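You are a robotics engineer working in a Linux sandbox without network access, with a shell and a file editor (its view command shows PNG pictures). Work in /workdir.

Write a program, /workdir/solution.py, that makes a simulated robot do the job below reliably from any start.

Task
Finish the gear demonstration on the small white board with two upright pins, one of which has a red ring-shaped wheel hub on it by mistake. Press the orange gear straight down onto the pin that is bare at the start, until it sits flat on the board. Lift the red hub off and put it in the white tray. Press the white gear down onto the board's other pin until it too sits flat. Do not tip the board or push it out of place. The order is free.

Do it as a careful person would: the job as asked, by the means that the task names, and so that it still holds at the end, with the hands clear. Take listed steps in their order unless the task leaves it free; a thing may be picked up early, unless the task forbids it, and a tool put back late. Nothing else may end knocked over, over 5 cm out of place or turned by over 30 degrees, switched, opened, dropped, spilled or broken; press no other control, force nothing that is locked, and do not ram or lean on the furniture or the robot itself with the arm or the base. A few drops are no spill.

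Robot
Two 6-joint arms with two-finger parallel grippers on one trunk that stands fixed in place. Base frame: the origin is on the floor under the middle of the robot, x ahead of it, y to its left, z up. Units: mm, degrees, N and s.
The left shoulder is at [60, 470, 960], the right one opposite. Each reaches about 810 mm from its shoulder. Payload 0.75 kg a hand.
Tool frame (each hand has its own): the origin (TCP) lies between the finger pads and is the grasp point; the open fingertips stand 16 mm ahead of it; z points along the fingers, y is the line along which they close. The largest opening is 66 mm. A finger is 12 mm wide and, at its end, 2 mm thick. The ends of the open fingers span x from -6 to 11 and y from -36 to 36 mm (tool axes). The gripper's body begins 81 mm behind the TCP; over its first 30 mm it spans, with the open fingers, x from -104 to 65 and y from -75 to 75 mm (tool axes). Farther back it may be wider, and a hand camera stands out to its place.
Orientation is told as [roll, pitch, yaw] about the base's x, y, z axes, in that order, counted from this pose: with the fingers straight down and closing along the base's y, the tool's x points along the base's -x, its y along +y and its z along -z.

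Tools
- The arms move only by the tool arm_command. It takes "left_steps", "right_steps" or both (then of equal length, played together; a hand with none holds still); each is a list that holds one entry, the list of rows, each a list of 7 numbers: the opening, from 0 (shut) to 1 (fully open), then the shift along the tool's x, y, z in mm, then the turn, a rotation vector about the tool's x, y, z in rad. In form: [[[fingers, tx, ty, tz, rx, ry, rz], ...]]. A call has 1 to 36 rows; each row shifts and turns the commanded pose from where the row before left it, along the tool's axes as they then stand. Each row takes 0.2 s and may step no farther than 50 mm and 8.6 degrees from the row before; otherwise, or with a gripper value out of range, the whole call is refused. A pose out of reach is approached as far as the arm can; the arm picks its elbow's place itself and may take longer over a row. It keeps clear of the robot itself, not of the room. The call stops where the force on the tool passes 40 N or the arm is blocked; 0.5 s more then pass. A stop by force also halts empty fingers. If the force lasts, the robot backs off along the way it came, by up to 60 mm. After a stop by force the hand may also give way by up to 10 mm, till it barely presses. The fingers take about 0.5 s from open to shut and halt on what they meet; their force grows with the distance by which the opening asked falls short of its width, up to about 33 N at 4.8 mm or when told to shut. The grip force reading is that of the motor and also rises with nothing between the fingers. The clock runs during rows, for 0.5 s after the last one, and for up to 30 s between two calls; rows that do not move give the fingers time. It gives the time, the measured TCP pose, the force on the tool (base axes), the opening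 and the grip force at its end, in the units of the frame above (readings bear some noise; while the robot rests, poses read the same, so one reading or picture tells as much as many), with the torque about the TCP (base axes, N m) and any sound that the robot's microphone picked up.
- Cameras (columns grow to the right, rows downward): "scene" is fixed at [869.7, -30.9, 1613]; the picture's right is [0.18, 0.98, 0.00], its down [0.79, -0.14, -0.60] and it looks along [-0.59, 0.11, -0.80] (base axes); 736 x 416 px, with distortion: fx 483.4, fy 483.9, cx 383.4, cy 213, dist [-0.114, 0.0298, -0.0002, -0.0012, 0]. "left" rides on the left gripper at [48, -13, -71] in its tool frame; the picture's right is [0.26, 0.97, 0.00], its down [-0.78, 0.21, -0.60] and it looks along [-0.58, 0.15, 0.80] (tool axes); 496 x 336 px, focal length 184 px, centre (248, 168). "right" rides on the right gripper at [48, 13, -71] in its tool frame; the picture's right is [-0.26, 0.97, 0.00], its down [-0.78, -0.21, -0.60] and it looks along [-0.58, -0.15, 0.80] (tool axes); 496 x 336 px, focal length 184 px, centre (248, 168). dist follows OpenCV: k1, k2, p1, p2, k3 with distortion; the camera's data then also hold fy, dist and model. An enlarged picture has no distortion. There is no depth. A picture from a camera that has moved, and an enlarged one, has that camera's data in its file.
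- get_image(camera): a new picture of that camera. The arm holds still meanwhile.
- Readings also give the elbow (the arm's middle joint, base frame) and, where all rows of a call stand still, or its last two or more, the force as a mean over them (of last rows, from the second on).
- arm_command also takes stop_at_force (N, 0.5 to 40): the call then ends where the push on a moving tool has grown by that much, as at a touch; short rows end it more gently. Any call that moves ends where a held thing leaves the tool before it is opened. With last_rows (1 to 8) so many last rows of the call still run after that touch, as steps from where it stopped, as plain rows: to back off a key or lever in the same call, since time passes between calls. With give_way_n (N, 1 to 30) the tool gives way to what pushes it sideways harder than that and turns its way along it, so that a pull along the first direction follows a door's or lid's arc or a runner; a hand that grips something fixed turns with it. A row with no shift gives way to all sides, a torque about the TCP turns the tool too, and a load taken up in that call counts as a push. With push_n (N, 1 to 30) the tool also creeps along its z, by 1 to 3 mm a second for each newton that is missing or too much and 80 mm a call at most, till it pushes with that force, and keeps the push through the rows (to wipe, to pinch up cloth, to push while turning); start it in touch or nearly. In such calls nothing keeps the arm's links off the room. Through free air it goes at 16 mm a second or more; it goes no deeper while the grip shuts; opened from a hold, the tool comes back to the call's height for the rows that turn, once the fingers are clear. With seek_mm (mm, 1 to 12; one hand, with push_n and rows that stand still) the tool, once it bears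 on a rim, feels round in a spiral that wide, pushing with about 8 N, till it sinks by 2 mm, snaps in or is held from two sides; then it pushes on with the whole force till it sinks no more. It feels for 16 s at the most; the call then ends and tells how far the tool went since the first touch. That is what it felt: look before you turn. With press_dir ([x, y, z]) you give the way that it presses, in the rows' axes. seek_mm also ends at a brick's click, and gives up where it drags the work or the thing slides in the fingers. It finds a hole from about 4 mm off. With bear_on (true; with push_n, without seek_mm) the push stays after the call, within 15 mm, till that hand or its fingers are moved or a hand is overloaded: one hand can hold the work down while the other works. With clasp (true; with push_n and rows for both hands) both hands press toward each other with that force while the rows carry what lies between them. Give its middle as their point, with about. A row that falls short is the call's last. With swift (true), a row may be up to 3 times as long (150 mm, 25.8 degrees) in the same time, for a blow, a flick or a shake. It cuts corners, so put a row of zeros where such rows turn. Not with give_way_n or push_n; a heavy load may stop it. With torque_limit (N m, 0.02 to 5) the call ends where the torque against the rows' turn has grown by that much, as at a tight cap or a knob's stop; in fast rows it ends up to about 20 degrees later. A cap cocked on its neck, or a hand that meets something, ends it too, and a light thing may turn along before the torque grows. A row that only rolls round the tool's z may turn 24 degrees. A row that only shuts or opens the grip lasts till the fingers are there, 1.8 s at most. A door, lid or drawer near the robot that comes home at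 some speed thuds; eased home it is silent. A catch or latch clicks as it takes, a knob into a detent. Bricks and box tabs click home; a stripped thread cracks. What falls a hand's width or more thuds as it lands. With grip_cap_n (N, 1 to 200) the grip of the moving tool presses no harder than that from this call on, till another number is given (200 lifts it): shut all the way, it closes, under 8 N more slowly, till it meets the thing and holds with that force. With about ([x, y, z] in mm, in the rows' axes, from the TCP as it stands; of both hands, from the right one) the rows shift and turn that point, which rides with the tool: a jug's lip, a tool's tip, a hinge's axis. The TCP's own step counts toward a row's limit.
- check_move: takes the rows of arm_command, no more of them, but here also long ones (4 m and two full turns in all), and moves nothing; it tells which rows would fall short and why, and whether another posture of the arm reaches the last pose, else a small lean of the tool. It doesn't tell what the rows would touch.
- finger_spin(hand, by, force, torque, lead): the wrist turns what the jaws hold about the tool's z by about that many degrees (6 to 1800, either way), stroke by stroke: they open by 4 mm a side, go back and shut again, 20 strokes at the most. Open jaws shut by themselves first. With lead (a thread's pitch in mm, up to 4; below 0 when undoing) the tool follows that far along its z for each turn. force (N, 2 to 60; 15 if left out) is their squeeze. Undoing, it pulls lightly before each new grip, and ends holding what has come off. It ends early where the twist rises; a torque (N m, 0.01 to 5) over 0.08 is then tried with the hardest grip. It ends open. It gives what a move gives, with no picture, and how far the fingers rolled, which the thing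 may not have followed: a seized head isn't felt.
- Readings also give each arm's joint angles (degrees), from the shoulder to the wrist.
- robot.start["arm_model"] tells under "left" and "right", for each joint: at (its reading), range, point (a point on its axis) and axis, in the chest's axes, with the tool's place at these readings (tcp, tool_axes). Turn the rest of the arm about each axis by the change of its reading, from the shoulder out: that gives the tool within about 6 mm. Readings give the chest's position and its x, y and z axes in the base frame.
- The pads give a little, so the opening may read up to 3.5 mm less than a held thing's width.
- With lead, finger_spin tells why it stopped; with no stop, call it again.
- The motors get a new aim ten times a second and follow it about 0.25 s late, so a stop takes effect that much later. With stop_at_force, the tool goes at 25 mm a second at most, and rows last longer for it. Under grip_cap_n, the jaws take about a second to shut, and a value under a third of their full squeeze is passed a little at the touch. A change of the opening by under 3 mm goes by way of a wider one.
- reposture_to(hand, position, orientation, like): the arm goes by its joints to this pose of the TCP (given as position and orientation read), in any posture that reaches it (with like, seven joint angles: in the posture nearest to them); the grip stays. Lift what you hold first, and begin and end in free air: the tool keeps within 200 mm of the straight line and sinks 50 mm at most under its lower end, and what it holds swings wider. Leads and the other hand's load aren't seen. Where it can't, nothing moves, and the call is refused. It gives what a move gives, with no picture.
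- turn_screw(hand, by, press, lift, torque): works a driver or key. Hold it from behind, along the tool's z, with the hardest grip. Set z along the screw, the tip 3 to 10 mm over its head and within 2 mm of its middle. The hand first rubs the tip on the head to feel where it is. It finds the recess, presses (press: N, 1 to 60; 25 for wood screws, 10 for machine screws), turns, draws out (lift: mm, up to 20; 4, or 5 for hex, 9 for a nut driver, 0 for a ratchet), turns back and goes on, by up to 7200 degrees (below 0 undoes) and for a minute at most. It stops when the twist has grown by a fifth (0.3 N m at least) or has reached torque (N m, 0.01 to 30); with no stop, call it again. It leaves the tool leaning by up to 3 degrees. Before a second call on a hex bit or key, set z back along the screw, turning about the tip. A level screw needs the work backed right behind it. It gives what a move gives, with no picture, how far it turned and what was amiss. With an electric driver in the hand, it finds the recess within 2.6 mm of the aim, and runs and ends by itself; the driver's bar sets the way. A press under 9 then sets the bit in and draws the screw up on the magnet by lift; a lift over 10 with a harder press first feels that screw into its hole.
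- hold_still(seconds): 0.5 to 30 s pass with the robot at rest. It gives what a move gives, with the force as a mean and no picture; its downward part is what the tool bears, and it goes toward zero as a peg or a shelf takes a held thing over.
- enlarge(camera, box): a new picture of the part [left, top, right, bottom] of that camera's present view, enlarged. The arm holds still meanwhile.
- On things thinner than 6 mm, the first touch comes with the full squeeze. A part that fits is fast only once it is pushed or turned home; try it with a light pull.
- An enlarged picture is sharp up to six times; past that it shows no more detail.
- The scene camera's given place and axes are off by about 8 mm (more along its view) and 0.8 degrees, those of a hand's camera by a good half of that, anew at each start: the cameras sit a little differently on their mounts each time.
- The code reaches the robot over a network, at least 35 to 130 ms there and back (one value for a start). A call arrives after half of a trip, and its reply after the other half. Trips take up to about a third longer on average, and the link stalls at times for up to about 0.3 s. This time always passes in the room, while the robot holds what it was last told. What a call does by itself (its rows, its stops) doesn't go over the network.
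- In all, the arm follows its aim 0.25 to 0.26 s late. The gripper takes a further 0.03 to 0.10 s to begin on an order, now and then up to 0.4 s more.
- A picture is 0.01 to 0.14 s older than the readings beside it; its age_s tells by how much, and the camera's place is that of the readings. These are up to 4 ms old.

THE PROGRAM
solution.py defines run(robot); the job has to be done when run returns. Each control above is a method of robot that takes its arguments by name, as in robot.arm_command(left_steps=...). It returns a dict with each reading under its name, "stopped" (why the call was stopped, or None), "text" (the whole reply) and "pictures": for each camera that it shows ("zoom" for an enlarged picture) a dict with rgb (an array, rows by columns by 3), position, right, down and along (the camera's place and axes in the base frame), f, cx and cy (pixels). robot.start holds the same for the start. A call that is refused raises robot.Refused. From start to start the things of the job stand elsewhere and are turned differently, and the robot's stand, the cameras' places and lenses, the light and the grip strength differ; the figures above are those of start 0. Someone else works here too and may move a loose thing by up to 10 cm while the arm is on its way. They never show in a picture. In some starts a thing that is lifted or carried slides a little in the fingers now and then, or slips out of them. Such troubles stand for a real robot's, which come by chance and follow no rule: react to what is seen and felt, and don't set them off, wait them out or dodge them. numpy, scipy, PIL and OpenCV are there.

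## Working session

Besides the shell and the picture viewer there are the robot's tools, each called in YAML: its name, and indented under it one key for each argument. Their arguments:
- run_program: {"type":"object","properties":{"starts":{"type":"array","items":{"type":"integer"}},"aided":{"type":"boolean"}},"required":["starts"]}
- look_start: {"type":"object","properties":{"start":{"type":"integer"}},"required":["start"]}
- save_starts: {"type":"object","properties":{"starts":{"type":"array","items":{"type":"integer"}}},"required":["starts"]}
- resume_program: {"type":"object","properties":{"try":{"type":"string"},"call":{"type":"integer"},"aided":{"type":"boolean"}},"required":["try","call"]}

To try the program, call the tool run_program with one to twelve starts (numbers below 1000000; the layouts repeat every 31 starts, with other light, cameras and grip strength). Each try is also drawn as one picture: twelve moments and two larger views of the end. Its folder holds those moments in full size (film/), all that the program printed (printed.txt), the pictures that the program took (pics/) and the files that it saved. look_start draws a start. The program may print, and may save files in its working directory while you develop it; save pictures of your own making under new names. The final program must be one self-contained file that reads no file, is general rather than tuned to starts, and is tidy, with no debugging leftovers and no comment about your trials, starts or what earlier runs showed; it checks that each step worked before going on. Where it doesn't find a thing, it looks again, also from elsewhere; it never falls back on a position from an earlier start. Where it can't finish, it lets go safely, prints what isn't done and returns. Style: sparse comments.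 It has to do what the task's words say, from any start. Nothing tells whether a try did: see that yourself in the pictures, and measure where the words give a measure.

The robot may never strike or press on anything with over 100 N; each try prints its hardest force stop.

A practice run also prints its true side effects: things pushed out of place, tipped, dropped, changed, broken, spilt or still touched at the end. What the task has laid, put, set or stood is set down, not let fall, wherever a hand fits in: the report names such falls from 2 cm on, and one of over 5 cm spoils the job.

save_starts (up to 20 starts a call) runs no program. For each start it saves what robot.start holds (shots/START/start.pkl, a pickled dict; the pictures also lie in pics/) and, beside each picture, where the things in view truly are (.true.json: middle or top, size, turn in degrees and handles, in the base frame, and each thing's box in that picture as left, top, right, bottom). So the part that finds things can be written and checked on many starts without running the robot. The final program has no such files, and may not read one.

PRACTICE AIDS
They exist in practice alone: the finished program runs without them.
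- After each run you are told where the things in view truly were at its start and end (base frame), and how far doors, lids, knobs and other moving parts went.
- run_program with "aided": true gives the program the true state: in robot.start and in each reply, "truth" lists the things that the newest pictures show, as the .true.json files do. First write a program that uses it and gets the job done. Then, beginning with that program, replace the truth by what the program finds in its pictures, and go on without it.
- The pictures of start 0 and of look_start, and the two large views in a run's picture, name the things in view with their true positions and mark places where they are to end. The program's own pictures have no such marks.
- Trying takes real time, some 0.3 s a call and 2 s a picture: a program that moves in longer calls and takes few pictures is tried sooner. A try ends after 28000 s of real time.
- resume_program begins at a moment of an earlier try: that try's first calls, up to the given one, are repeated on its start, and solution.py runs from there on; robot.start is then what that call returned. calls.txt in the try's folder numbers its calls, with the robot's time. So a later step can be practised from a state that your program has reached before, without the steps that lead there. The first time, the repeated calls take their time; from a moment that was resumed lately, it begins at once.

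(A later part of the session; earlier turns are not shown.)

run_program:
  starts: [0,1,2,3]

```text
start 0: the program ran to its end; ended at 251 s after 182 calls; force stops 0; side effects: none; picture: runs/010_start0/film.png
truly, at the start (base frame, mm): bored gear middle [468.0, 84.0, 904.0], turned -20.0 degrees; first gear pin top [533.0, 170.0, 908.0], turned -90.0 degrees; wheel hub middle [591.0, 166.0, 913.0], turned 0.0 degrees; white sorting tray top [553.0, -70.0, 903.0], turned 0.0 degrees; bored gear middle [425.0, 253.0, 904.0], turned 84.0 degrees; second gear pin top [591.0, 170.0, 908.0], turned -90.0 degrees; gear board middle [563.0, 170.0, 913.0], turned 0.0 degrees; sorting tray middle [553.0, -70.0, 911.0], turned 0.0 degrees; second island drawer middle [486.0, 351.0, 784.0], slid to 0.0 (shut 0.0, open 312.0); third island drawer middle [486.0, -233.0, 784.0], slid to 0.0 (shut 0.0, open 312.0)
truly, at the end (base frame, mm): bored gear middle [531.0, 169.0, 912.0], turned -9.0 degrees; first gear pin top [532.0, 169.0, 908.0], turned -90.0 degrees; wheel hub middle [550.0, -69.0, 908.0], turned -32.0 degrees; white sorting tray top [553.0, -70.0, 903.0], turned 0.0 degrees; bored gear middle [589.0, 168.0, 912.0], turned 73.0 degrees; second gear pin top [590.0, 169.0, 908.0], turned -90.0 degrees; second island drawer middle [486.0, 351.0, 784.0], slid to 0.0 (shut 0.0, open 312.0); glue stick middle [640.0, 450.0, 948.0], turned 0.0 degrees; gear board middle [562.0, 169.0, 913.0], turned 0.0 degrees; white printer model dial middle [665.0, -475.0, 940.0], turned to -0.0 degrees (shut 0.0, open 60.0); third island drawer middle [486.0, -233.0, 784.0], slid to 0.0 (shut 0.0, open 312.0); wheel hub rib middle [560.0, -76.0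, 910.0], slid to -0.0 (shut 0.0, open 2.0)
truly, parts that move: second island drawer slides from 0 (shut) to 312 (open) mm: 0 at the start, 0 to 0 on the way, 0 at the end; third island drawer slides from 0 (shut) to 312 (open) mm: 0 at the start, 0 to 0 on the way, 0 at the end; second pull-out board slides from 0 (shut) to 300 (open) mm: 0 at the start, 0 to 0 on the way, 0 at the end; wheel hub rib slides from 0 (shut) to 2 (open) mm: -0 at the start, -0 to -0 on the way, -0 at the end; third pull-out board slides from 0 (shut) to 300 (open) mm: 0 at the start, 0 to 0 on the way, 0 at the end; white printer model dial turns from 0 (shut) to 60 (open) degrees: -0 at the start, -0 to -0 on the way, -0 at the end
Done: both gears sit on their pins and the hub is in the tray.
 167.3 !! FAIL in mount a place is out of reach

start 1: the program ran to its end; ended at 167 s after 121 calls; force stops 0; side effects: none; picture: runs/010_start1/film.png
truly, at the start (base frame, mm): bored gear middle [379.0, -4.0, 904.0], turned -139.0 degrees; first gear pin top [485.0, 70.0, 908.0], turned -90.0 degrees; wheel hub middle [543.0, 66.0, 913.0], turned 0.0 degrees; white sorting tray top [505.0, -170.0, 903.0], turned 0.0 degrees; bored gear middle [457.0, 235.0, 904.0], turned -24.0 degrees; second gear pin top [543.0, 70.0, 908.0], turned -90.0 degrees; sorting tray middle [505.0, -170.0, 911.0], turned 0.0 degrees; gear board middle [515.0, 70.0, 913.0], turned 0.0 degrees; second island drawer middle [436.0, 251.0, 784.0], slid to 0.0 (shut 0.0, open 312.0); third island drawer middle [436.0, -333.0, 784.0], slid to 0.0 (shut 0.0, open 312.0); glue stick middle [590.0, 350.0, 948.0], turned 0.0 degrees
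truly, at the end (base frame, mm): bored gear middle [483.0, 69.0, 912.0], turned -115.0 degrees; first gear pin top [484.0, 69.0, 908.0], turned -90.0 degrees; wheel hub middle [488.0, -49.0, 905.0], turned -27.0 degrees; white sorting tray top [510.0, -168.0, 903.0], turned 0.0 degrees; bored gear middle [457.0, 235.0, 904.0], turned -24.0 degrees; second gear pin top [542.0, 69.0, 908.0], turned -90.0 degrees; wheel hub rib middle [499.0, -54.0, 907.0], slid to -0.0 (shut 0.0, open 2.0); gear board middle [514.0, 69.0, 913.0], turned 0.0 degrees; sorting tray middle [510.0, -168.0, 911.0], turned 0.0 degrees; printed cube middle [685.0, 20.0, 914.0], turned 25.0 degrees; printed cube middle [755.0, -70.0, 914.0], turned 50.0 degrees; glue stick middle [590.0, 350.0, 948.0], turned 0.0 degrees; third island drawer middle [436.0, -333.0, 784.0], slid to 0.0 (shut 0.0, open 312.0); second island drawer middle [436.0, 251.0, 784.0], slid to 0.0 (shut 0.0, open 312.0); memory stick middle [775.0, -230.0, 905.0], turned 30.0 degrees; third pull-out board middle [478.0, -333.0, 681.0], slid to 0.0 (shut 0.0, open 300.0)
truly, parts that move: second island drawer slides from 0 (shut) to 312 (open) mm: 0 at the start, 0 to 0 on the way, 0 at the end; third island drawer slides from 0 (shut) to 312 (open) mm: 0 at the start, 0 to 0 on the way, 0 at the end; white printer model dial turns from 0 (shut) to 60 (open) degrees: -0 at the start, -0 to -0 on the way, -0 at the end; third pull-out board slides from 0 (shut) to 300 (open) mm: 0 at the start, 0 to 0 on the way, 0 at the end; second pull-out board slides from 0 (shut) to 300 (open) mm: 0 at the start, 0 to 0 on the way, 0 at the end; wheel hub rib slides from 0 (shut) to 2 (open) mm: -0 at the start, -0 to -0 on the way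, -0 at the end
Gave up: a place is out of reach
 * hand.tool.R[:, 2]))
    ~~~~~~~~~~~^^^^^^^^^^^^^^^^^^^^^^^^^^^^^^^^^^^^^^^^^^^^^^^^^^^^^^^^^^^
  File "solution.py", line 864, in travel
    hand.move(*stops, pose, pace=20 if hand.holding else 30)
    ~~~~~~~~~^^^^^^^^^^^^^^^^^^^^^^^^^^^^^^^^^^^^^^^^^^^^^^^
  File "solution.py", line 1159, in g
    f(self, *t, **o)
    ~^^^^^^^^^^^^^^^
  File "solution.py", line 575, in move
    self.follow(self.path(targets, pace), free)
                ~~~~~~~~~^^^^^^^^^^^^^^^
  File "solution.py", line 567, in path
    raise Failure("a place is out of reach")
<run_path>.Failure: a place is out of reach

  96.5 !! FAIL in set_down no level place for the hub
  96.5 !! FAIL in put_in_tray no level place for the hub
 103.5 !! FAIL in set_down no level place for the hub
 109.2 !! FAIL in set_down no level place for the hub
 115.3 !! FAIL in set_down no level place for the hub
 138.7 !! FAIL in set_down no level place for the hub

start 2: the program ran to its end; ended at 258 s after 217 calls; force stops 0; side effects: none; picture: runs/010_start2/film.png
truly, at the start (base frame, mm): bored gear middle [433.0, -4.0, 904.0], turned -126.0 degrees; first gear pin top [465.0, 120.0, 908.0], turned -90.0 degrees; wheel hub middle [523.0, 116.0, 913.0], turned 0.0 degrees; white sorting tray top [485.0, -120.0, 903.0], turned 0.0 degrees; bored gear middle [381.0, 274.0, 904.0], turned -152.0 degrees; second gear pin top [523.0, 120.0, 908.0], turned -90.0 degrees; gear board middle [495.0, 120.0, 913.0], turned 0.0 degrees; sorting tray middle [485.0, -120.0, 911.0], turned 0.0 degrees; second island drawer middle [486.0, 301.0, 784.0], slid to 0.0 (shut 0.0, open 312.0); glue stick middle [640.0, 400.0, 948.0], turned 0.0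 degrees; printed cube middle [665.0, 70.0, 914.0], turned 25.0 degrees; third island drawer middle [486.0, -283.0, 784.0], slid to 0.0 (shut 0.0, open 312.0); second pull-out board middle [528.0, 301.0, 681.0], slid to 0.0 (shut 0.0, open 300.0)
truly, at the end (base frame, mm): bored gear middle [464.0, 123.0, 912.0], turned -111.0 degrees; first gear pin top [465.0, 123.0, 908.0], turned -91.0 degrees; wheel hub middle [482.0, -120.0, 908.0], turned -34.0 degrees; white sorting tray top [485.0, -120.0, 903.0], turned 0.0 degrees; bored gear middle [522.0, 122.0, 912.0], turned -165.0 degrees; second gear pin top [523.0, 122.0, 908.0], turned -91.0 degrees; glue stick middle [640.0, 400.0, 948.0], turned 0.0 degrees; second island drawer middle [486.0, 301.0, 784.0], slid to 0.0 (shut 0.0, open 312.0); third island drawer middle [486.0, -283.0, 784.0], slid to 0.0 (shut 0.0, open 312.0); sorting tray middle [485.0, -120.0, 911.0], turned 0.0 degrees; gear board middle [495.0, 122.0, 913.0], turned -1.0 degrees; white printer model dial middle [665.0, -525.0, 940.0], turned to -0.0 degrees (shut 0.0, open 60.0)
truly, parts that move: second island drawer slides from 0 (shut) to 312 (open) mm: 0 at the start, 0 to 0 on the way, 0 at the end; third island drawer slides from 0 (shut) to 312 (open) mm: 0 at the start, 0 to 0 on the way, 0 at the end; second pull-out board slides from 0 (shut) to 300 (open) mm: 0 at the start, 0 to 0 on the way, 0 at the end; wheel hub rib slides from 0 (shut) to 2 (open) mm: -0 at the start, -0 to -0 on the way, -0 at the end; third pull-out board slides from 0 (shut) to 300 (open) mm: 0 at the start, 0 to 0 on the way, 0 at the end; white printer model dial turns from 0 (shut) to 60 (open) degrees: -0 at the start, -0 to -0 on the way,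 -0 at the end
Done: both gears sit on their pins and the hub is in the tray.
 205.5 !! FAIL in mount the white gear did not find its pin

start 3: the program ran to its end; ended at 324 s after 227 calls; force stops 0; side effects: none; picture: runs/010_start3/film.png
truly, at the start (base frame, mm): bored gear middle [351.0, 79.0, 904.0], turned -68.0 degrees; first gear pin top [450.0, 105.0, 908.0], turned -90.0 degrees; wheel hub middle [508.0, 101.0, 913.0], turned 0.0 degrees; white sorting tray top [470.0, -135.0, 903.0], turned 0.0 degrees; bored gear middle [481.0, 249.0, 904.0], turned 7.0 degrees; second gear pin top [508.0, 105.0, 908.0], turned -90.0 degrees; sorting tray middle [470.0, -135.0, 911.0], turned 0.0 degrees; gear board middle [480.0, 105.0, 913.0], turned 0.0 degrees; third island drawer middle [436.0, -233.0, 784.0], slid to 0.0 (shut 0.0, open 312.0); second island drawer middle [436.0, 351.0, 784.0], slid to 0.0 (shut 0.0, open 312.0); printed cube middle [650.0, 55.0, 914.0], turned 25.0 degrees; glue stick middle [590.0, 450.0, 948.0], turned 0.0 degrees
truly, at the end (base frame, mm): bored gear middle [449.0, 112.0, 912.0], turned -47.0 degrees; first gear pin top [450.0, 111.0, 908.0], turned -92.0 degrees; wheel hub middle [471.0, -137.0, 908.0], turned -35.0 degrees; white sorting tray top [470.0, -135.0, 903.0], turned 0.0 degrees; bored gear middle [507.0, 109.0, 912.0], turned -8.0 degrees; second gear pin top [508.0, 109.0, 908.0], turned -92.0 degrees; glue stick middle [590.0, 450.0, 948.0], turned 0.0 degrees; white printer model dial middle [615.0, -475.0, 940.0], turned to -0.0 degrees (shut 0.0, open 60.0); sorting tray middle [470.0, -135.0, 911.0], turned 0.0 degrees; third island drawer middle [436.0, -233.0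, 784.0], slid to 0.0 (shut 0.0, open 312.0); gear board middle [480.0, 110.0, 913.0], turned -2.0 degrees; hex driver middle [690.0, 470.0, 910.0], turned 80.0 degrees; white printer bed carriage middle [673.0, -625.0, 1021.0], slid to -0.0 (shut -50.0, open 30.0); white printer build plate middle [673.0, -625.0, 1057.0], turned -90.0 degrees
truly, parts that move: third island drawer slides from 0 (shut) to 312 (open) mm: 0 at the start, 0 to 0 on the way, 0 at the end; second island drawer slides from 0 (shut) to 312 (open) mm: 0 at the start, 0 to 0 on the way, 0 at the end; second pull-out board slides from 0 (shut) to 300 (open) mm: 0 at the start, 0 to 0 on the way, 0 at the end; white printer model dial turns from 0 (shut) to 60 (open) degrees: -0 at the start, -0 to -0 on the way, -0 at the end; white printer bed carriage slides from -50 (shut) to 30 (open) mm: -0 at the start, -0 to -0 on the way, -0 at the end; wheel hub rib slides from 0 (shut) to 2 (open) mm: -0 at the start, -0 to -0 on the way, -0 at the end; third pull-out board slides from 0 (shut) to 300 (open) mm: 0 at the start, 0 to 0 on the way, 0 at the end
Done: both gears sit on their pins and the hub is in the tray.
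 260.7 !! FAIL in mount the white gear did not find its pin
```

```bash
cd /workdir && cat build.sh && wc -l src/*.py dev/hooks.py && cat src/d_job.py
```

```text
#!/bin/bash
# usage: build.sh [dev files...]
cd /workdir; cat src/*.py "$@" > solution.py; python -m py_compile solution.py && wc -l solution.py
  450 src/a_vision.py
  144 src/b_arm.py
   66 src/c_eye.py
  447 src/d_job.py
   92 dev/hooks.py
 1199 total


# ---------------------------------------------------------------- the job

GEAR_PIN = {"orange": PIN_X[0], "white": PIN_X[1]}
DISCS = {"orange": (GEAR_TIP, GEAR_HEIGHT), "white": (GEAR_TIP, GEAR_HEIGHT), "hub": (HUB_RADIUS, HUB_HEIGHT)}
BOXES = {"board": (BOARD_HALF, BOARD_HEIGHT), "tray": (TRAY_HALF, TRAY_HEIGHT)}
BODY = {"orange": GEAR_ROOT, "white": GEAR_ROOT, "hub": HUB_RADIUS}
PAD, TOE = np.array([3.5, 0.0, 14.0]), np.array([11.0, 0.0, 17.2])
TOE_CLEARANCE = 1.8
CARRY_Z = TABLE_Z + PIN_TOP + 16
LEANS = (10, 15, 20, 25, 30, 35)
WORK_MIDDLE, WORK_HALF = (480, 0), (270, 560)
ATTEMPTS = 9


def grasp_pose(part, azimuth, lean):
    """The tool pose with the pads astride a disc and the fingertips just clear of what it lies on."""
    R = attitude(azimuth, lean)
    t = -R @ PAD
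    t[2] = TOE_CLEARANCE - (R @ TOE)[2]
    return Pose(part.t, rotation_onto(UP, part.R[:, 2])) @ Pose(t, R)


def at_height(pose, z):
    return Pose.flat(*pose.t[:2], z, pose.yaw)


class Job:
    def __init__(self, robot):
        self.robot = robot
        self.hands = [Hand(robot, "left"), Hand(robot, "right")]
        self.parts = {}
        self.table = None
        self.riding = {}
        self.bad_spots = []
        self.done = set()

    # ------------------------------------------------------------ where things are

    def note(self, name, pose):
        self.parts[name] = pose
        self.riding.pop(name, None)
        if name == "board":
            self.parts.update({rider: pose @ place for rider, place in self.riding.items()})
        elif name in DISCS:
            place = self.parts["board"].inverse() @ pose
            if all(abs(place.t[:2]) < BOARD_HALF) and place.t[2] > BOARD_HEIGHT / 2:
                self.riding[name] = place

    def goal(self, name):
        if name == "hub":
            return self.parts["tray"] @ Pose(TRAY_FLOOR * UP)
        return self.parts["board"] @ Pose((GEAR_PIN[name], 0, BOARD_HEIGHT))

    def covers(self, hand, name):
        """The discs that may hide a part from a hand's camera."""
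        poses = {other: hand.load if other == hand.holding else self.parts[other]
                 for other in DISCS if other != name and (other == hand.holding or other in self.riding)}
        covers = [(pose, DISCS[other][0] + 1, DISCS[other][1]) for other, pose in poses.items()]
        return covers + [(pose, BOSS_RADIUS, BOSS_HEIGHT) for other, pose in poses.items() if other != "hub"]

    def clearance(self, points, name, flare=0.0):
        """Distance of points at a part's underside from all other things, less a flare with their height."""
        room = np.full(len(points), 1000.0)
        for other, pose in self.parts.items():
            local = pose.inverse() @ points
            size, height = DISCS.get(other) or BOXES[other]
            if other in DISCS:
                distance = np.hypot(local[:, 0], local[:, 1]) - size
            else:
                distance = np.linalg.norm(np.maximum(abs(local[:, :2]) - size, 0), axis=1)
                if other == "tray":
                    distance += np.maximum((size - abs(local[:, :2])).min(1) - 7, 0)
            above = height - local[:, 2]
            if other != name:
                room = np.where(above > 2, np.minimum(room, distance - flare * above), room)
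        return room

    def overview(self, names):
        """Rough places from the scene camera; returns the names that were not seen."""
        view = View(self.robot.get_image(camera="scene")["pictures"]["scene"])
        plan = Plan(view, WORK_MIDDLE, WORK_HALF, TABLE_Z + 10)
        return [name for name in names if not self.spot(plan, name)]

    def spot(self, plan, name):
        """Take the likeliest place of a part in a plan as its rough pose."""
        known = self.parts.get(name)
        candidates = plan.candidates(name)
        if name == "board" and known is None:
            hub = plan.candidates("hub")[0][1:3]
            candidates = [(score, x, y, yaw + 180 * (abs(wrap(heading(np.subtract(hub, (x, y))) - yaw)) > 90))
                          for score, x, y, yaw in candidates if gap((x, y), hub) < BOARD_HALF[0]]
        if not candidates or candidates[0][0] < 0.45:
            return False
        _, x, y, yaw = candidates[0]
        if known is not None:
            yaw = known.yaw + wrap(yaw - known.yaw, 180)
        pose = Pose.flat(x, y, TABLE_Z, yaw)
        if name in DISCS:
            for box, floor in (("board", BOARD_HEIGHT), ("tray", TRAY_FLOOR)):
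                if box in self.parts and all(abs(self.parts[box].inverse() @ pose.t)[:2] < BOXES[box][0]):
                    pose = at_height(pose, TABLE_Z + floor)
        self.note(name, pose)
        return True

    def survey(self):
        missing = ["board", "tray", *DISCS]
        for outward in (0, 25, -20):
            for hand in self.hands:
                self.park(hand, outward)
            missing = self.overview(missing)
            if not missing:
                break
        else:
            raise Failure("could not find: " + ", ".join(missing))
        footprints = [self.parts[name] @ corners(BOXES[name][0], 0) for name in BOXES]
        footprints += [ring(self.parts[name], BODY[name]) for name in DISCS]
        self.table = cv2.convexHull(np.vstack(footprints)[:, :2].astype(np.float32))

    def extent(self, name):
        """Points around a part, for framing it."""
        if name in DISCS:
            return ring(self.parts[name], DISCS[name][0] + 13)
        half, height = BOXES[name]
        return self.parts[name] @ np.vstack([corners(np.add(half, 15), z) for z in (0, height)])

    def see(self, hand, name, view=None, astray=False):
        """Measure a part that lies about where it is expected."""
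        known = self.parts[name]
        view = view or hand.zoom(self.extent(name))
        view.camera = hand.tool @ hand.mount
        doubt = (3.0, 2.0) if hand.levelled else (10.0, 4.0)
        fit = match(view, name, known, self.covers(hand, name), doubt, astray)
        if fit.quality < LIKELY or fit.spread > (5.0 if name == "tray" else 1.0) or not has_colour(view, name, fit.pose):
            return False
        pose = fit.pose
        if not hand.levelled or name in BOXES:
            pose = hand.relevel(pose, known)
        elif pose.tilt < 3 and abs(pose.t[2] - known.t[2]) < 4 and known.tilt < 0.01:
            pose = hand.relevel(pose, known)
        self.note(name, pose)
        return True

    def see_load(self, hand, view=None):
        """Measure how the held part sits in the fingers."""
        name = hand.holding
        if hand.width > 2 * BODY[name] - 12:
            view = view or hand.zoom(ring(hand.load, DISCS[name][0] + 12))
            fit = match(view, name, hand.load, astray=True)
            if fit.quality > LIKELY and np.linalg.norm(hand.tool.inverse() @ fit.pose.t - PAD) < 25:
                hand.held = hand.tool.inverse() @ fit.pose
                return
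        raise Failure(f"lost hold of the {name}")

    def hover(self, hand, name, point=None):
        """Go to where the camera sees a part between the fingers."""
        point = self.parts[name].t if point is None else point
        azimuth = hand.azimuth(point)
        if hand.holding:
            lean = np.degrees(np.arccos(-hand.tool.R[2, 2]))
            pose = grasp_pose(Pose((*point[:2], CARRY_Z + 25)), azimuth, lean)
        else:
            pose = grasp_pose(Pose((*point[:2], max(point[2], TABLE_Z + BOARD_HEIGHT))), azimuth,
                              self.lean(hand, point) or LEANS[-2])
            pose = pose.shifted(-pose.R[:, 2] * (50 if name in DISCS else 105))
        while hand.stretch(pose) > EASY_REACH + 8:
            pose = pose.shifted(-5 * turn("z", azimuth)[:, 0])
        self.travel(hand, pose)

    def locate(self, hand, name):
        """Find a part: where it was, else nearby, else anywhere in the scene camera's view."""
        last = self.parts[name]
        for detour in (None, None, (70, 70), (70, -70), (-70, 70), (-70, -70)):
            if detour:
                self.note(name, last)
            self.hover(hand, name, last.t + [*detour, 0] if detour else None)
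            if not hand.calibrated and not hand.holding:
                hand.calibrate()
            if not detour and self.see(hand, name):
                return
            for _ in range(2):
                plan = Plan(hand.snapshot(), self.parts[name].t, (165, 165), TABLE_Z + BOXES.get(name, (0, 9))[1],
                            self.covers(hand, name))
                if not self.spot(plan, name):
                    break
                self.hover(hand, name)
                if self.see(hand, name, astray=name in DISCS):
                    return
            if not detour:
                if not hand.holding:
                    self.park(hand)
                self.overview([name])
        raise Failure(f"could not find the {name}")

    # ------------------------------------------------------------ moving about

    def travel(self, hand, pose):
        """Rise clear of everything, then go to a pose."""
        tool = hand.tool
        lift = CARRY_Z - (hand.load.t[2] if hand.holding else (tool @ TOE)[2])
        stops = [tool.shifted(lift * UP)] if lift > 4 and gap(tool.t, pose.t) > 6 else []
        hand.parked = False
        hand.move(*stops, pose, pace=20 if hand.holding else 30)

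    def park(self, hand, outward=0):
        azimuth = (outward - 15) * np.sign(hand.shoulder[1])
        point = hand.shoulder + 270 * turn("z", azimuth)[:, 0]
        pose = Pose((*point[:2], TABLE_Z + 190), attitude(azimuth, 5))
        if not hand.parked or outward:
            if hand.tool.t[2] < TABLE_Z + 100:
                self.travel(hand, hand.tool.shifted(40 * UP - 60 * hand.tool.R[:, 2]))
            hand.move(pose, pace=40)
        hand.parked = True

    def lean(self, hand, *points):
        """The least lean of the fingers with which a hand reaches all the points."""
        for lean in LEANS:
            poses = [grasp_pose(Pose((*point[:2], CARRY_Z)), hand.azimuth(point), lean) for point in points]
            if max(map(hand.stretch, poses)) < EASY_REACH:
                return lean
        return None

    def roomiest(self, hand, name, poses, opening):
        """Of several tool poses at a part, one in reach that leaves room around the fingers."""
        def merit(pose):
            fingers = pose @ [[x, s * (opening / 2 + 3), TOE[2]] for x in (-4, TOE[0]) for s in (-1, 1)]
            fingers[:, 2] = (pose @ TOE)[2] - TOE_CLEARANCE
            stretch = hand.stretch(pose.shifted((CARRY_Z - fingers[0, 2]) * UP))
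            aside = abs(wrap(heading(-pose.R[:, 0]) - hand.azimuth(pose.t)))
            return (min(self.clearance(fingers, name, 0.55).min(), 3) - 0.05 * aside
                    - 10 * max(stretch - EASY_REACH - 10, 0))
        return max(poses, key=merit)

    def free_spot(self, name, hands):
        """A clear place on the table that the hands reach."""
        (left, low), (right, high) = self.table[:, 0].min(0), self.table[:, 0].max(0)
        points = np.array([(x, y, TABLE_Z) for x in np.arange(left, right, 10) for y in np.arange(low, high, 10)
                           if cv2.pointPolygonTest(self.table, (float(x), float(y)), True) > 8
                           and all(gap((x, y), spot) > 50 for spot in self.bad_spots)])
        farthest = np.max([np.linalg.norm(points[:, :2] - hand.shoulder[:2], axis=1) for hand in hands], axis=0)
        merit = np.minimum(self.clearance(points, name), 62) - 0.02 * farthest - 0.5 * np.maximum(farthest - 645, 0)
        return Pose(points[merit.argmax()])

    # ------------------------------------------------------------ handling

    def pick(self, hand, name, lean):
        opening = 2 * BODY[name] + 12
        hand.opening = opening
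        radial = hand.azimuth(self.parts[name].t)
        grasp = self.roomiest(hand, name, [grasp_pose(self.parts[name], radial + aside, lean)
                                           for aside in range(-90, 91, 5)], opening)
        azimuth = heading(-grasp.R[:, 0])
        for _ in range(4):
            hand.settle(grasp.shifted(14 * UP))
            if not self.see(hand, name):
                raise Failure(f"the {name} is not where it was")
            grasp = grasp_pose(self.parts[name], azimuth, lean)
            if gap(grasp.t, hand.tool.t) < 2 and np.linalg.norm(to_rotvec(grasp.R.T @ hand.tool.R)) < 0.025:
                break
        else:
            raise Failure(f"could not line up with the {name}")
        hand.lower(hand.tool.t[2] - grasp.t[2], 4)
        if hand.tool.t[2] - grasp.t[2] > 0.7:
            hand.lower(min(hand.tool.t[2] - grasp.t[2], 3))
        if hand.tool.t[2] - grasp.t[2] > 2.5:
            raise Failure(f"the fingers met something beside the {name}")
        hand.holding, hand.held = name, hand.tool.inverse() @ self.parts[name]
        hand.grip(0, 5)
        if abs(hand.width + 1.5 - 2 * BODY[name]) > 4:
            raise Failure(f"the grip on the {name} is wrong")
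        self.riding.pop(name, None)
        hand.move(hand.tool.shifted((CARRY_Z - hand.load.t[2]) * UP), pace=8)
        self.see_load(hand)

    def poses_over(self, hand, name, place, yaws):
        """The best tool pose that lays the held part at a place, turned to one of the yaws."""
        poses = [Pose(place.t, turn("z", yaw)) @ hand.held.inverse() for yaw in yaws]
        return self.roomiest(hand, name, poses, 2 * BODY[name] + 7)

    def release(self, hand):
        name, load = hand.holding, hand.load
        hand.unload()
        hand.grip(2 * BODY[name] + 7)
        hand.holding = None
        hand.move(hand.tool.shifted(22 * UP), pace=6)
        hand.opening = FULL_OPENING
        return load

    def set_down(self, hand, place):
        """Lower the held part onto a level surface and let go once that bears it."""
        name = hand.holding
        yaw = (self.poses_over(hand, name, place, range(0, 360, 5)) @ hand.held).yaw
        self.travel(hand, Pose.flat(*place.t[:2], CARRY_Z, yaw) @ hand.held.inverse())
        self.see_load(hand)
        hand.move(Pose.flat(*place.t[:2], place.t[2] + 6, yaw) @ hand.held.inverse(), pace=6, free=False)
        for _ in range(5):
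            before = hand.tool.t[2]
            depth = np.clip(hand.load.t[2] - place.t[2] + 1, 3, 7)
            hand.lower(depth)
            if before - hand.tool.t[2] < 1.2:
                break
        if abs(hand.load.t[2] - place.t[2]) > 5:
            self.bad_spots.append(place.t)
            raise Failure(f"no level place for the {name}")
        self.note(name, at_height(self.release(hand), place.t[2]))

    def see_over(self, hand, box):
        """Measure the held part and the board or tray under it in one picture."""
        view = hand.zoom(np.vstack([self.extent(box), ring(hand.load, GEAR_TIP + 5)]))
        self.see_load(hand, view)
        return self.see(hand, box, view)

    def meshing_yaws(self, name):
        others = [self.riding[gear].yaw for gear in GEAR_PIN if gear != name and gear in self.riding]
        if not others:
            return np.arange(0, 360, 5)
        return self.parts["board"].yaw - others[0] + (np.arange(TEETH) + 0.5) * 360 / TEETH

    def mount(self, hand):
        """Line the held gear's bore up with its pin and press it down onto the board."""
        name = hand.holding
        pin_top = TABLE_Z + PIN_TOP

        def over_pin(z):
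            return Pose.flat(*self.goal(name).t[:2], z, yaw) @ hand.held.inverse()

        yaw = None
        for _ in range(25):
            if yaw is None:
                yaw = (self.poses_over(hand, name, self.goal(name), self.meshing_yaws(name)) @ hand.held).yaw
                self.travel(hand, over_pin(CARRY_Z))
            before = self.parts["board"]
            if not self.see_over(hand, "board"):
                self.locate(hand, "board")
                yaw = None
                continue
            if gap(before.t, self.parts["board"].t) > 8 or abs(wrap(before.yaw - self.parts["board"].yaw)) > 2:
                yaw = None
                continue
            miss, height = (self.goal(name).t - hand.load.t)[:2], hand.load.t[2] - pin_top
            if np.hypot(*miss) < 0.85 and hand.load.tilt < 1.2 and 0 < height < 5:
                hand.lower(height + 5.5, aside=miss)
                if hand.load.t[2] < pin_top - 2.5:
                    break
            hand.settle(over_pin(pin_top + 2.5))
        else:
            raise Failure(f"the {name} gear did not find its pin")
        seat = TABLE_Z + BOARD_HEIGHT
        hand.lower(hand.load.t[2] - seat + 1.5, aside=(self.goal(name).t - hand.load.t)[:2])
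        for _ in range(4):
            if self.see_over(hand, "board") and hand.load.t[2] - seat < 0.5:
                break
            hand.lower(3)
        self.note(name, self.release(hand))

    def put_in_tray(self, hand):
        self.travel(hand, self.poses_over(hand, "hub", self.goal("hub"), range(0, 360, 5))
                    .shifted((CARRY_Z - TABLE_Z) * UP))
        if not self.see_over(hand, "tray"):
            self.locate(hand, "tray")
        self.set_down(hand, self.goal("hub"))

    def in_place(self, name):
        place = self.goal(name).inverse() @ self.parts[name]
        if name == "hub":
            return all(abs(place.t[:2]) < np.subtract(TRAY_HALF, HUB_RADIUS)) and place.t[2] < 3 and place.tilt < 5
        return gap(place.t, (0, 0)) < 3 and place.t[2] < 1.5 and place.tilt < 2.5

    def check(self, hand, name):
        """Look whether a part is where it belongs."""
        box = "tray" if name == "hub" else "board"
        self.hover(hand, box)
        view = hand.zoom(self.extent(box))
        if not (self.see(hand, box, view) and self.see(hand, name, view)):
            self.locate(hand, box)
            self.locate(hand, name)
        return self.in_place(name)

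    def choose(self, name):
        """The hand for a part, its lean, and whether it reaches the part's goal too."""
        source, goal = self.parts[name].t, self.goal(name).t
        for points in ((source, goal), (source, self.free_spot(name, self.hands).t)):
            leans = [self.lean(hand, *points) or np.inf for hand in self.hands]
            if min(leans) < np.inf:
                return self.hands[int(np.argmin(leans))], min(leans), points[1] is goal
        raise Failure(f"the {name} is out of reach")

    def let_go(self, hand):
        """After a mishap: put down what is still held and get clear."""
        name = hand.holding
        if name and hand.width > 2 * BODY[name] - 12 and hand.load.t[2] > self.parts[name].t[2] + 5:
            for _ in range(3):
                try:
                    self.set_down(hand, self.free_spot(name, [hand]))
                    break
                except Failure:
                    continue
        if hand.holding:
            self.note(name, at_height(hand.load, TABLE_Z))
            hand.holding = None
        hand.grip(FULL_OPENING)
        self.travel(hand, hand.tool.shifted(max(CARRY_Z - (hand.tool @ TOE)[2], 0) * UP))

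    def bring(self, name):
        trouble = None
        for _ in range(ATTEMPTS):
            hand = self.choose(name)[0]
            try:
                for other in self.hands:
                    if other is not hand:
                        self.park(other)
                if not hand.levelled:
                    self.locate(hand, "tray" if name == "hub" and self.choose(name)[2] else "board")
                self.locate(hand, name)
                chosen, lean, direct = self.choose(name)
                if not self.in_place(name) and chosen is hand:
                    self.pick(hand, name, lean)
                    if not direct:
                        self.set_down(hand, self.free_spot(name, self.hands))
                    elif name == "hub":
                        self.put_in_tray(hand)
                    else:
                        self.mount(hand)
                if self.in_place(name) and self.check(hand, name):
                    self.done.add(name)
                    return
            except Failure as failure:
                trouble = failure
                self.let_go(hand)
        raise Failure(str(trouble or f"the {name} does not stay in place"))


def run(robot):
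    job = Job(robot)
    steps = {"orange": "the orange gear is not on its pin", "hub": "the red hub is not in the tray",
             "white": "the white gear is not on its pin"}
    try:
        job.survey()
        for name in steps:
            job.bring(name)
    except (Failure, robot.Refused) as failure:
        print("Gave up:", failure)
    for hand in job.hands:
        job.park(hand)
    print("Not done: " + "; ".join(text for name, text in steps.items() if name not in job.done)
          if len(job.done) < len(steps) else "Done: both gears sit on their pins and the hub is in the tray.")
```

```bash
cd /workdir && cat src/b_arm.py src/c_eye.py dev/hooks.py
```

```text
# ---------------------------------------------------------------- arm

FINGERS_DOWN = np.diag([-1.0, 1.0, -1.0])
JOINTS = [0, 1, 3, 4, 5, 6]
DEAD_BAND = np.radians([0.15, 0.9, 0.5, 0.25, 0.4, 0.25])
SAG = np.radians([0.0, -0.9, -0.5, 0.0, 0.0, 0.0])
RUN_UP = np.radians([0.9, 1.2, 1.4, 1.3, -1.5, 1.3])
EASY_REACH, LONGEST_REACH = 578.0, 597.0
FULL_OPENING = 66.0


def attitude(azimuth, lean):
    """Fingers down but leaning out toward the azimuth, closing horizontally."""
    return turn("z", azimuth) @ turn("y", -lean) @ FINGERS_DOWN


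def between(a, b, pace, swing=6.0):
    spin = to_rotvec(a.R.T @ b.R)
    count = int(max(np.linalg.norm(b.t - a.t) / pace, np.degrees(np.linalg.norm(spin)) / swing)) + 1
    return [Pose(a.t + (b.t - a.t) * k / count, a.R @ from_rotvec(spin * k / count))
            for k in range(1, count + 1)]


class Arm:
    """Moves one arm, allowing for the sag and the friction of each joint."""

    def __init__(self, robot, side):
        self.robot, self.side = robot, side
        model = robot.start["arm_model"][side]
        chest = Pose(robot.start["chest position"], np.transpose(robot.start["chest axes"]))
        self.zero = np.radians(model["at"])[JOINTS]
        self.limits = np.radians(model["range"])[JOINTS]
        self.points = chest @ np.array(model["point"])[JOINTS]
        axes = np.array(model["axis"])[JOINTS] @ chest.R.T
        self.axes = axes / np.linalg.norm(axes, axis=1, keepdims=True)
        self.home = chest @ Pose(model["tcp"], Rotation.from_matrix(np.transpose(model["tool_axes"])).as_matrix())
        self.shoulder, self.wrist = self.points[1], self.home.inverse() @ self.points[4]
        self.level, self.rise = np.eye(3), 0.0
        self.joints = self.zero
        self.take(robot.start)
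        self.opening = FULL_OPENING
        self.sag, self.play = SAG.copy(), np.zeros(6)
        self.command = self.forward(self.joints + self.sag)[0]

    def take(self, reply):
        side = self.side
        self.read = Pose(reply[side + "_position"], turn("xyz", reply[side + "_orientation"]) @ FINGERS_DOWN)
        self.width, self.force = reply[side + "_width"], np.array(reply[side + "_wrist_force"])
        self.joints = self.solve(self.read, np.radians(reply[side + "_joint angles"])[JOINTS])

    @property
    def tool(self):
        """The reading, with its height and tilt corrected by what the camera has seen."""
        return Pose(self.read.t + self.rise * UP, self.read.R @ self.level)

    def as_read(self, tool):
        return Pose(tool.t - self.rise * UP, tool.R @ self.level.T)

    def forward(self, joints):
        moved, axes, points = Pose(), [], []
        for axis, point, angle in zip(self.axes, self.points, joints - self.zero):
            axes.append(moved.R @ axis)
            points.append(moved @ point)
            spin = from_rotvec(axis * angle)
            moved = moved @ Pose(point - spin @ point, spin)
        pose = moved @ self.home
        return pose, np.hstack([np.cross(axes, pose.t - points), axes]).T

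    def solve(self, pose, joints):
        for _ in range(40):
            now, jacobian = self.forward(joints)
            step = np.linalg.lstsq(jacobian, np.r_[pose.t - now.t, to_rotvec(pose.R @ now.R.T)], rcond=None)[0]
            joints = joints + step * min(1.0, 0.25 / (abs(step).max() + 1e-12))
            if abs(step).max() < 1e-5:
                break
        return joints

    def stretch(self, tool):
        return float(np.linalg.norm(self.as_read(tool) @ self.wrist - self.shoulder))

    def azimuth(self, point):
        return heading(np.subtract(point[:2], self.shoulder[:2]))

    def send(self, commands):
        rows = []
        for command in commands:
            for pose in between(self.command, command, 48.0, 8.3):
                step = self.command.inverse() @ pose
                rows.append([self.opening / FULL_OPENING, *step.t.tolist(), *to_rotvec(step.R).tolist()])
                self.command = pose
        for first in range(0, len(rows), 36):
            reply = self.robot.arm_command(**{self.side + "_steps": [rows[first:first + 36]]})
            self.take(reply)
            if reply["stopped"]:
                self.command = self.forward(self.joints + self.sag + self.play * DEAD_BAND)[0]
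                raise Failure(f"the {self.side} arm was stopped: {reply['stopped']}")

    def follow(self, path, free=True):
        """Go through joint positions, one to a row."""
        commands, before = [], self.joints
        for joints in path:
            self.play = np.clip(self.play + (joints - before) / np.radians(0.08), -1, 1)
            commands.append(self.forward(joints + self.sag + self.play * DEAD_BAND)[0])
            before = joints
        start = self.read
        self.send(commands)
        if free:
            gain = 0.9 if np.linalg.norm(self.read.t - start.t) > 5 else 0.45
            self.sag = self.sag + gain * np.clip(path[-1] - self.joints, -0.02, 0.02)

    def path(self, targets, pace):
        pose, path = self.read, [self.joints]
        for target in targets:
            if self.stretch(target) > LONGEST_REACH:
                raise Failure("a place is out of reach")
            for pose in between(pose, self.as_read(target), pace):
                path.append(self.solve(pose, path[-1]))
            path.append(path[-1])
        return path[1:]

    def move(self, *targets, pace=25.0, free=True):
        """Go through tool poses along straight lines."""
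        self.follow(self.path(targets, pace), free)

    def settle(self, *targets):
        """Like move, but every joint arrives turning as in a descent, which makes the arm repeat well."""
        path = self.path(targets, 25.0)[:-1]
        end = path.pop()
        self.follow(path + [end - share * RUN_UP for share in (1, 1, 1, 0.6, 0.35, 0.18, 0.08, 0.03, 0, 0)])

    def lower(self, depth, pace=2.5, aside=(0, 0)):
        """Go down; the soft joints turn any excess into about a newton per mm."""
        end = self.command.shifted([*aside, -depth])
        self.send([pose.shifted([*(end.t - pose.t)[:2], 0]) for pose in between(self.command, end, pace)] + [end])

    def unload(self):
        """Stay put, but stop pressing."""
        self.send([self.forward(self.joints + self.sag + 0.5 * self.play * DEAD_BAND)[0]] * 2)

    def grip(self, opening, rows=4):
        self.opening = opening
        self.send([self.command] * rows)


# ---------------------------------------------------------------- hand and its camera

def enclose(pixels, size):
    """The smallest useful zoom box around pixels."""
    size = np.array(size, float)
    low, high = np.clip(pixels.min(0), 0, size), np.clip(pixels.max(0), 0, size)
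    half = size * np.clip(((high - low) / size).max(), 1 / 6, 1) / 2
    middle = np.clip((low + high) / 2, half, size - half)
    return [int(round(edge)) for edge in (*(middle - half), *(middle + half))]


def ring(pose, radius):
    return pose @ np.vstack([arc(z * UP, radius, 16)[:, :3] for z in (0, BOSS_HEIGHT)])


class Hand(Arm):
    def __init__(self, robot, side):
        super().__init__(robot, side)
        self.lens = robot.start["pictures"][side]
        self.mount = self.given_mount = self.read.inverse() @ picture_pose(self.lens)
        self.calibrated = self.levelled = self.parked = False
        self.holding, self.held = None, None

    @property
    def load(self):
        """Where the held part is."""
        return self.tool @ self.held

    def view(self, picture):
        self.read = picture_pose(picture) @ self.given_mount.inverse()
        self.joints = self.solve(self.read, self.joints)
        return View(picture, self.tool @ self.mount)

    def snapshot(self):
        return self.view(self.robot.get_image(camera=self.side)["pictures"][self.side])

    def zoom(self, points):
        local = (self.tool @ self.mount).inverse() @ points
        pixels = local[:, :2] / np.maximum(local[:, 2:], 10) * self.lens["f"] + [self.lens["cx"], self.lens["cy"]]
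        box = enclose(pixels, self.lens["rgb"].shape[1::-1])
        return self.view(self.robot.enlarge(camera=self.side, box=box)["pictures"]["zoom"])

    def calibrate(self):
        """Find where the camera truly sits, from the outline of the open fingertips."""
        view = self.zoom(ring(self.tool @ Pose(TIP_CORNER - [4, 0, 14]), 42))
        shade = view.rgb.max(2)
        view.rgb = np.dstack([100 * ramp(shade / np.percentile(shade, 75), 0.25, 0.55)] * 3).astype(np.float32)
        view.room[4:-4, 4:-4] = 10
        outline = finger_outline(self.width)
        start = best_matches(view, lambda eye: outline, [self.tool], 12)[0]
        fit = refine(view, lambda eye: outline, start, self.tool, (10, 10, 0.4, 0.4), 6)
        self.calibrated = fit.quality > SURE
        if self.calibrated:
            self.mount = fit.pose.inverse() @ view.camera

    def relevel(self, seen, known):
        """Correct the hand's height and tilt so that a seen part gets those of the known pose."""
        tool = self.tool
        spin = rotation_onto(seen.R[:, 2], known.R[:, 2])
        place = tool.t + spin @ (seen.t - tool.t)
        self.level = self.read.R.T @ spin @ tool.R
        self.rise += known.t[2] - place[2]
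        self.levelled = True
        return Pose((*place[:2], known.t[2]), spin @ seen.R)


# ================= dev hooks
import pickle, os, time as _time, traceback
np.set_printoptions(precision=2, suppress=True, linewidth=200)
LOG = []
_n = [0]
_T = [0.0]
_out = []
def say(*a):
    _out.append(f'{_T[0]:6.1f} ' + ' '.join(map(str, a)))
def P(pose):
    return f"{np.round(pose.t,2)} yaw {pose.yaw:.1f} tilt {pose.tilt:.2f}"
def dump(view, shape, pose, tag, covers=()):
    img = cv2.resize(np.clip(view.rgb, 0, 255).astype(np.uint8)[..., ::-1], None, fx=2, fy=2)
    for sh, po in zip(shape, pose) if isinstance(shape, list) else [(shape, pose)]:
        for u in view.outline(sh, po, covers)[1]:
            cv2.circle(img, tuple(int(round((c + .5) * 2 * 4 - 2)) for c in u), 5, (0, 160, 0), -1, cv2.LINE_AA, 2)
    _n[0] += 1
    cv2.putText(img, f'{_n[0]} {tag}', (5, 34), 0, 1.2, (255, 0, 255), 2)
    cv2.imwrite(f'fit{_n[0]:03d}.jpg', img, [cv2.IMWRITE_JPEG_QUALITY, 80])
_match = match
def match(view, name, guess, covers=(), doubt=(3.0, 2.0), astray=False):
    t = _time.process_time()
    f = _match(view, name, guess, covers, doubt, astray)
    t = _time.process_time() - t
    dump(view, KINDS[name][0], f.pose, f'{name} {f.quality:.2f}', covers)
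    MATCHES.append(dict(n=_n[0], view=getattr(view, 'index', None), name=name, guess=(guess.t, guess.R), covers=[(c[0].t, c[0].R, c[1], c[2]) for c in covers], doubt=doubt, astray=astray, fit=(f.pose.t, f.pose.R), q=f.quality))
    say(f'  #{_n[0]} {name} q {f.quality:.2f} s {f.spread:.2f}', P(f.pose), 'd', np.round(f.pose.t - guess.t, 1), f'{t:.1f}s')
    return f
MATCHES = []
_take = Arm.take
def take(self, reply):
    _T[0] = reply['time']; _take(self, reply)
Arm.take = take
_send = Arm.send
def send(self, commands):
    try:
        _send(self, commands)
    finally:
        say(f'     {self.side[0]} n{len(commands)} tool', np.round(self.tool.t, 1), 'cmd-read', np.round(self.command.t - self.read.t, 1), 'F', self.force, 'w', self.width)
Arm.send = send
LAGS = []
_follow = Arm.follow
def follow(self, path, free=True):
    _follow(self, path, free)
    if free: LAGS.append((self.side, self.joints.copy(), self.solve(self.command, self.joints) - self.joints, self.play.copy(), path[-1] - self.joints))
Arm.follow = follow
def _wrapmove(n):
    f = getattr(Arm, n)
    def g(self, *t, **o):
        f(self, *t, **o)
        _out[-1] += f' {n} err {np.round(self.tool.t - t[-1].t, 2)} {np.round(np.degrees(to_rotvec(self.tool.R @ t[-1].R.T)), 1)}'
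    setattr(Arm, n, g)
_wrapmove('move'); _wrapmove('settle')
_view = Hand.view
def view(self, picture):
    v = _view(self, picture)
    v.index = len(LOG)
    LOG.append(dict(pic=picture, cam=(v.camera.t, v.camera.R), tool=(self.tool.t, self.tool.R), side=self.side, width=self.width))
    return v
Hand.view = view
def _fmt(x):
    return x.side if isinstance(x, Arm) else P(x) if isinstance(x, Pose) else x if isinstance(x, (str, int, float, list, bool)) else ''
def _trace(cls, n, after=None):
    f = getattr(cls, n)
    def g(self, *a, **k):
        if not after: say(n.upper(), *[_fmt(x) for x in a])
        try:
            r = f(self, *a, **k)
        except Failure as e:
            say('!! FAIL in', n, e); raise
        if after: say(*after(self, r, *a))
        return r
    setattr(cls, n, g)
for _x in 'bring locate pick set_down mount put_in_tray let_go release check overview'.split(): _trace(Job, _x)
_trace(Hand, 'calibrate', lambda s, r: ('calibrate', s.side, s.calibrated, s.mount.t - s.given_mount.t))
_trace(Job, 'spot', lambda s, r, plan, name: ('  spot', name, r, P(s.parts[name]) if r else '', np.round([c[0] for c in plan.candidates(name)], 2)))
_trace(Job, 'see_over', lambda s, r, h, box: ('  OVER', box, r, 'load-goal', (s.goal(h.holding).inverse() @ h.load).t, f'tilt {h.load.tilt:.2f} held', h.held.t, f'rise {h.rise:.1f}', np.degrees(to_rotvec(h.level))))
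_trace(Job, 'in_place', lambda s, r, name: ('  in_place', name, r, P(s.goal(name).inverse() @ s.parts[name])))
def save_log():
    pickle.dump(dict(views=LOG, matches=MATCHES, lags=LAGS), open('log.pkl', 'wb'))
    open('trace.txt', 'w').write('\n'.join(_out) + '\n')
_run = run
def run(robot):
    try:
        _run(robot)
    except Exception:
        say(traceback.format_exc()); print(traceback.format_exc()[-600:])
    finally:
        save_log()
        print(*[l for l in _out if '!!' in l][:6], sep='\n')
```

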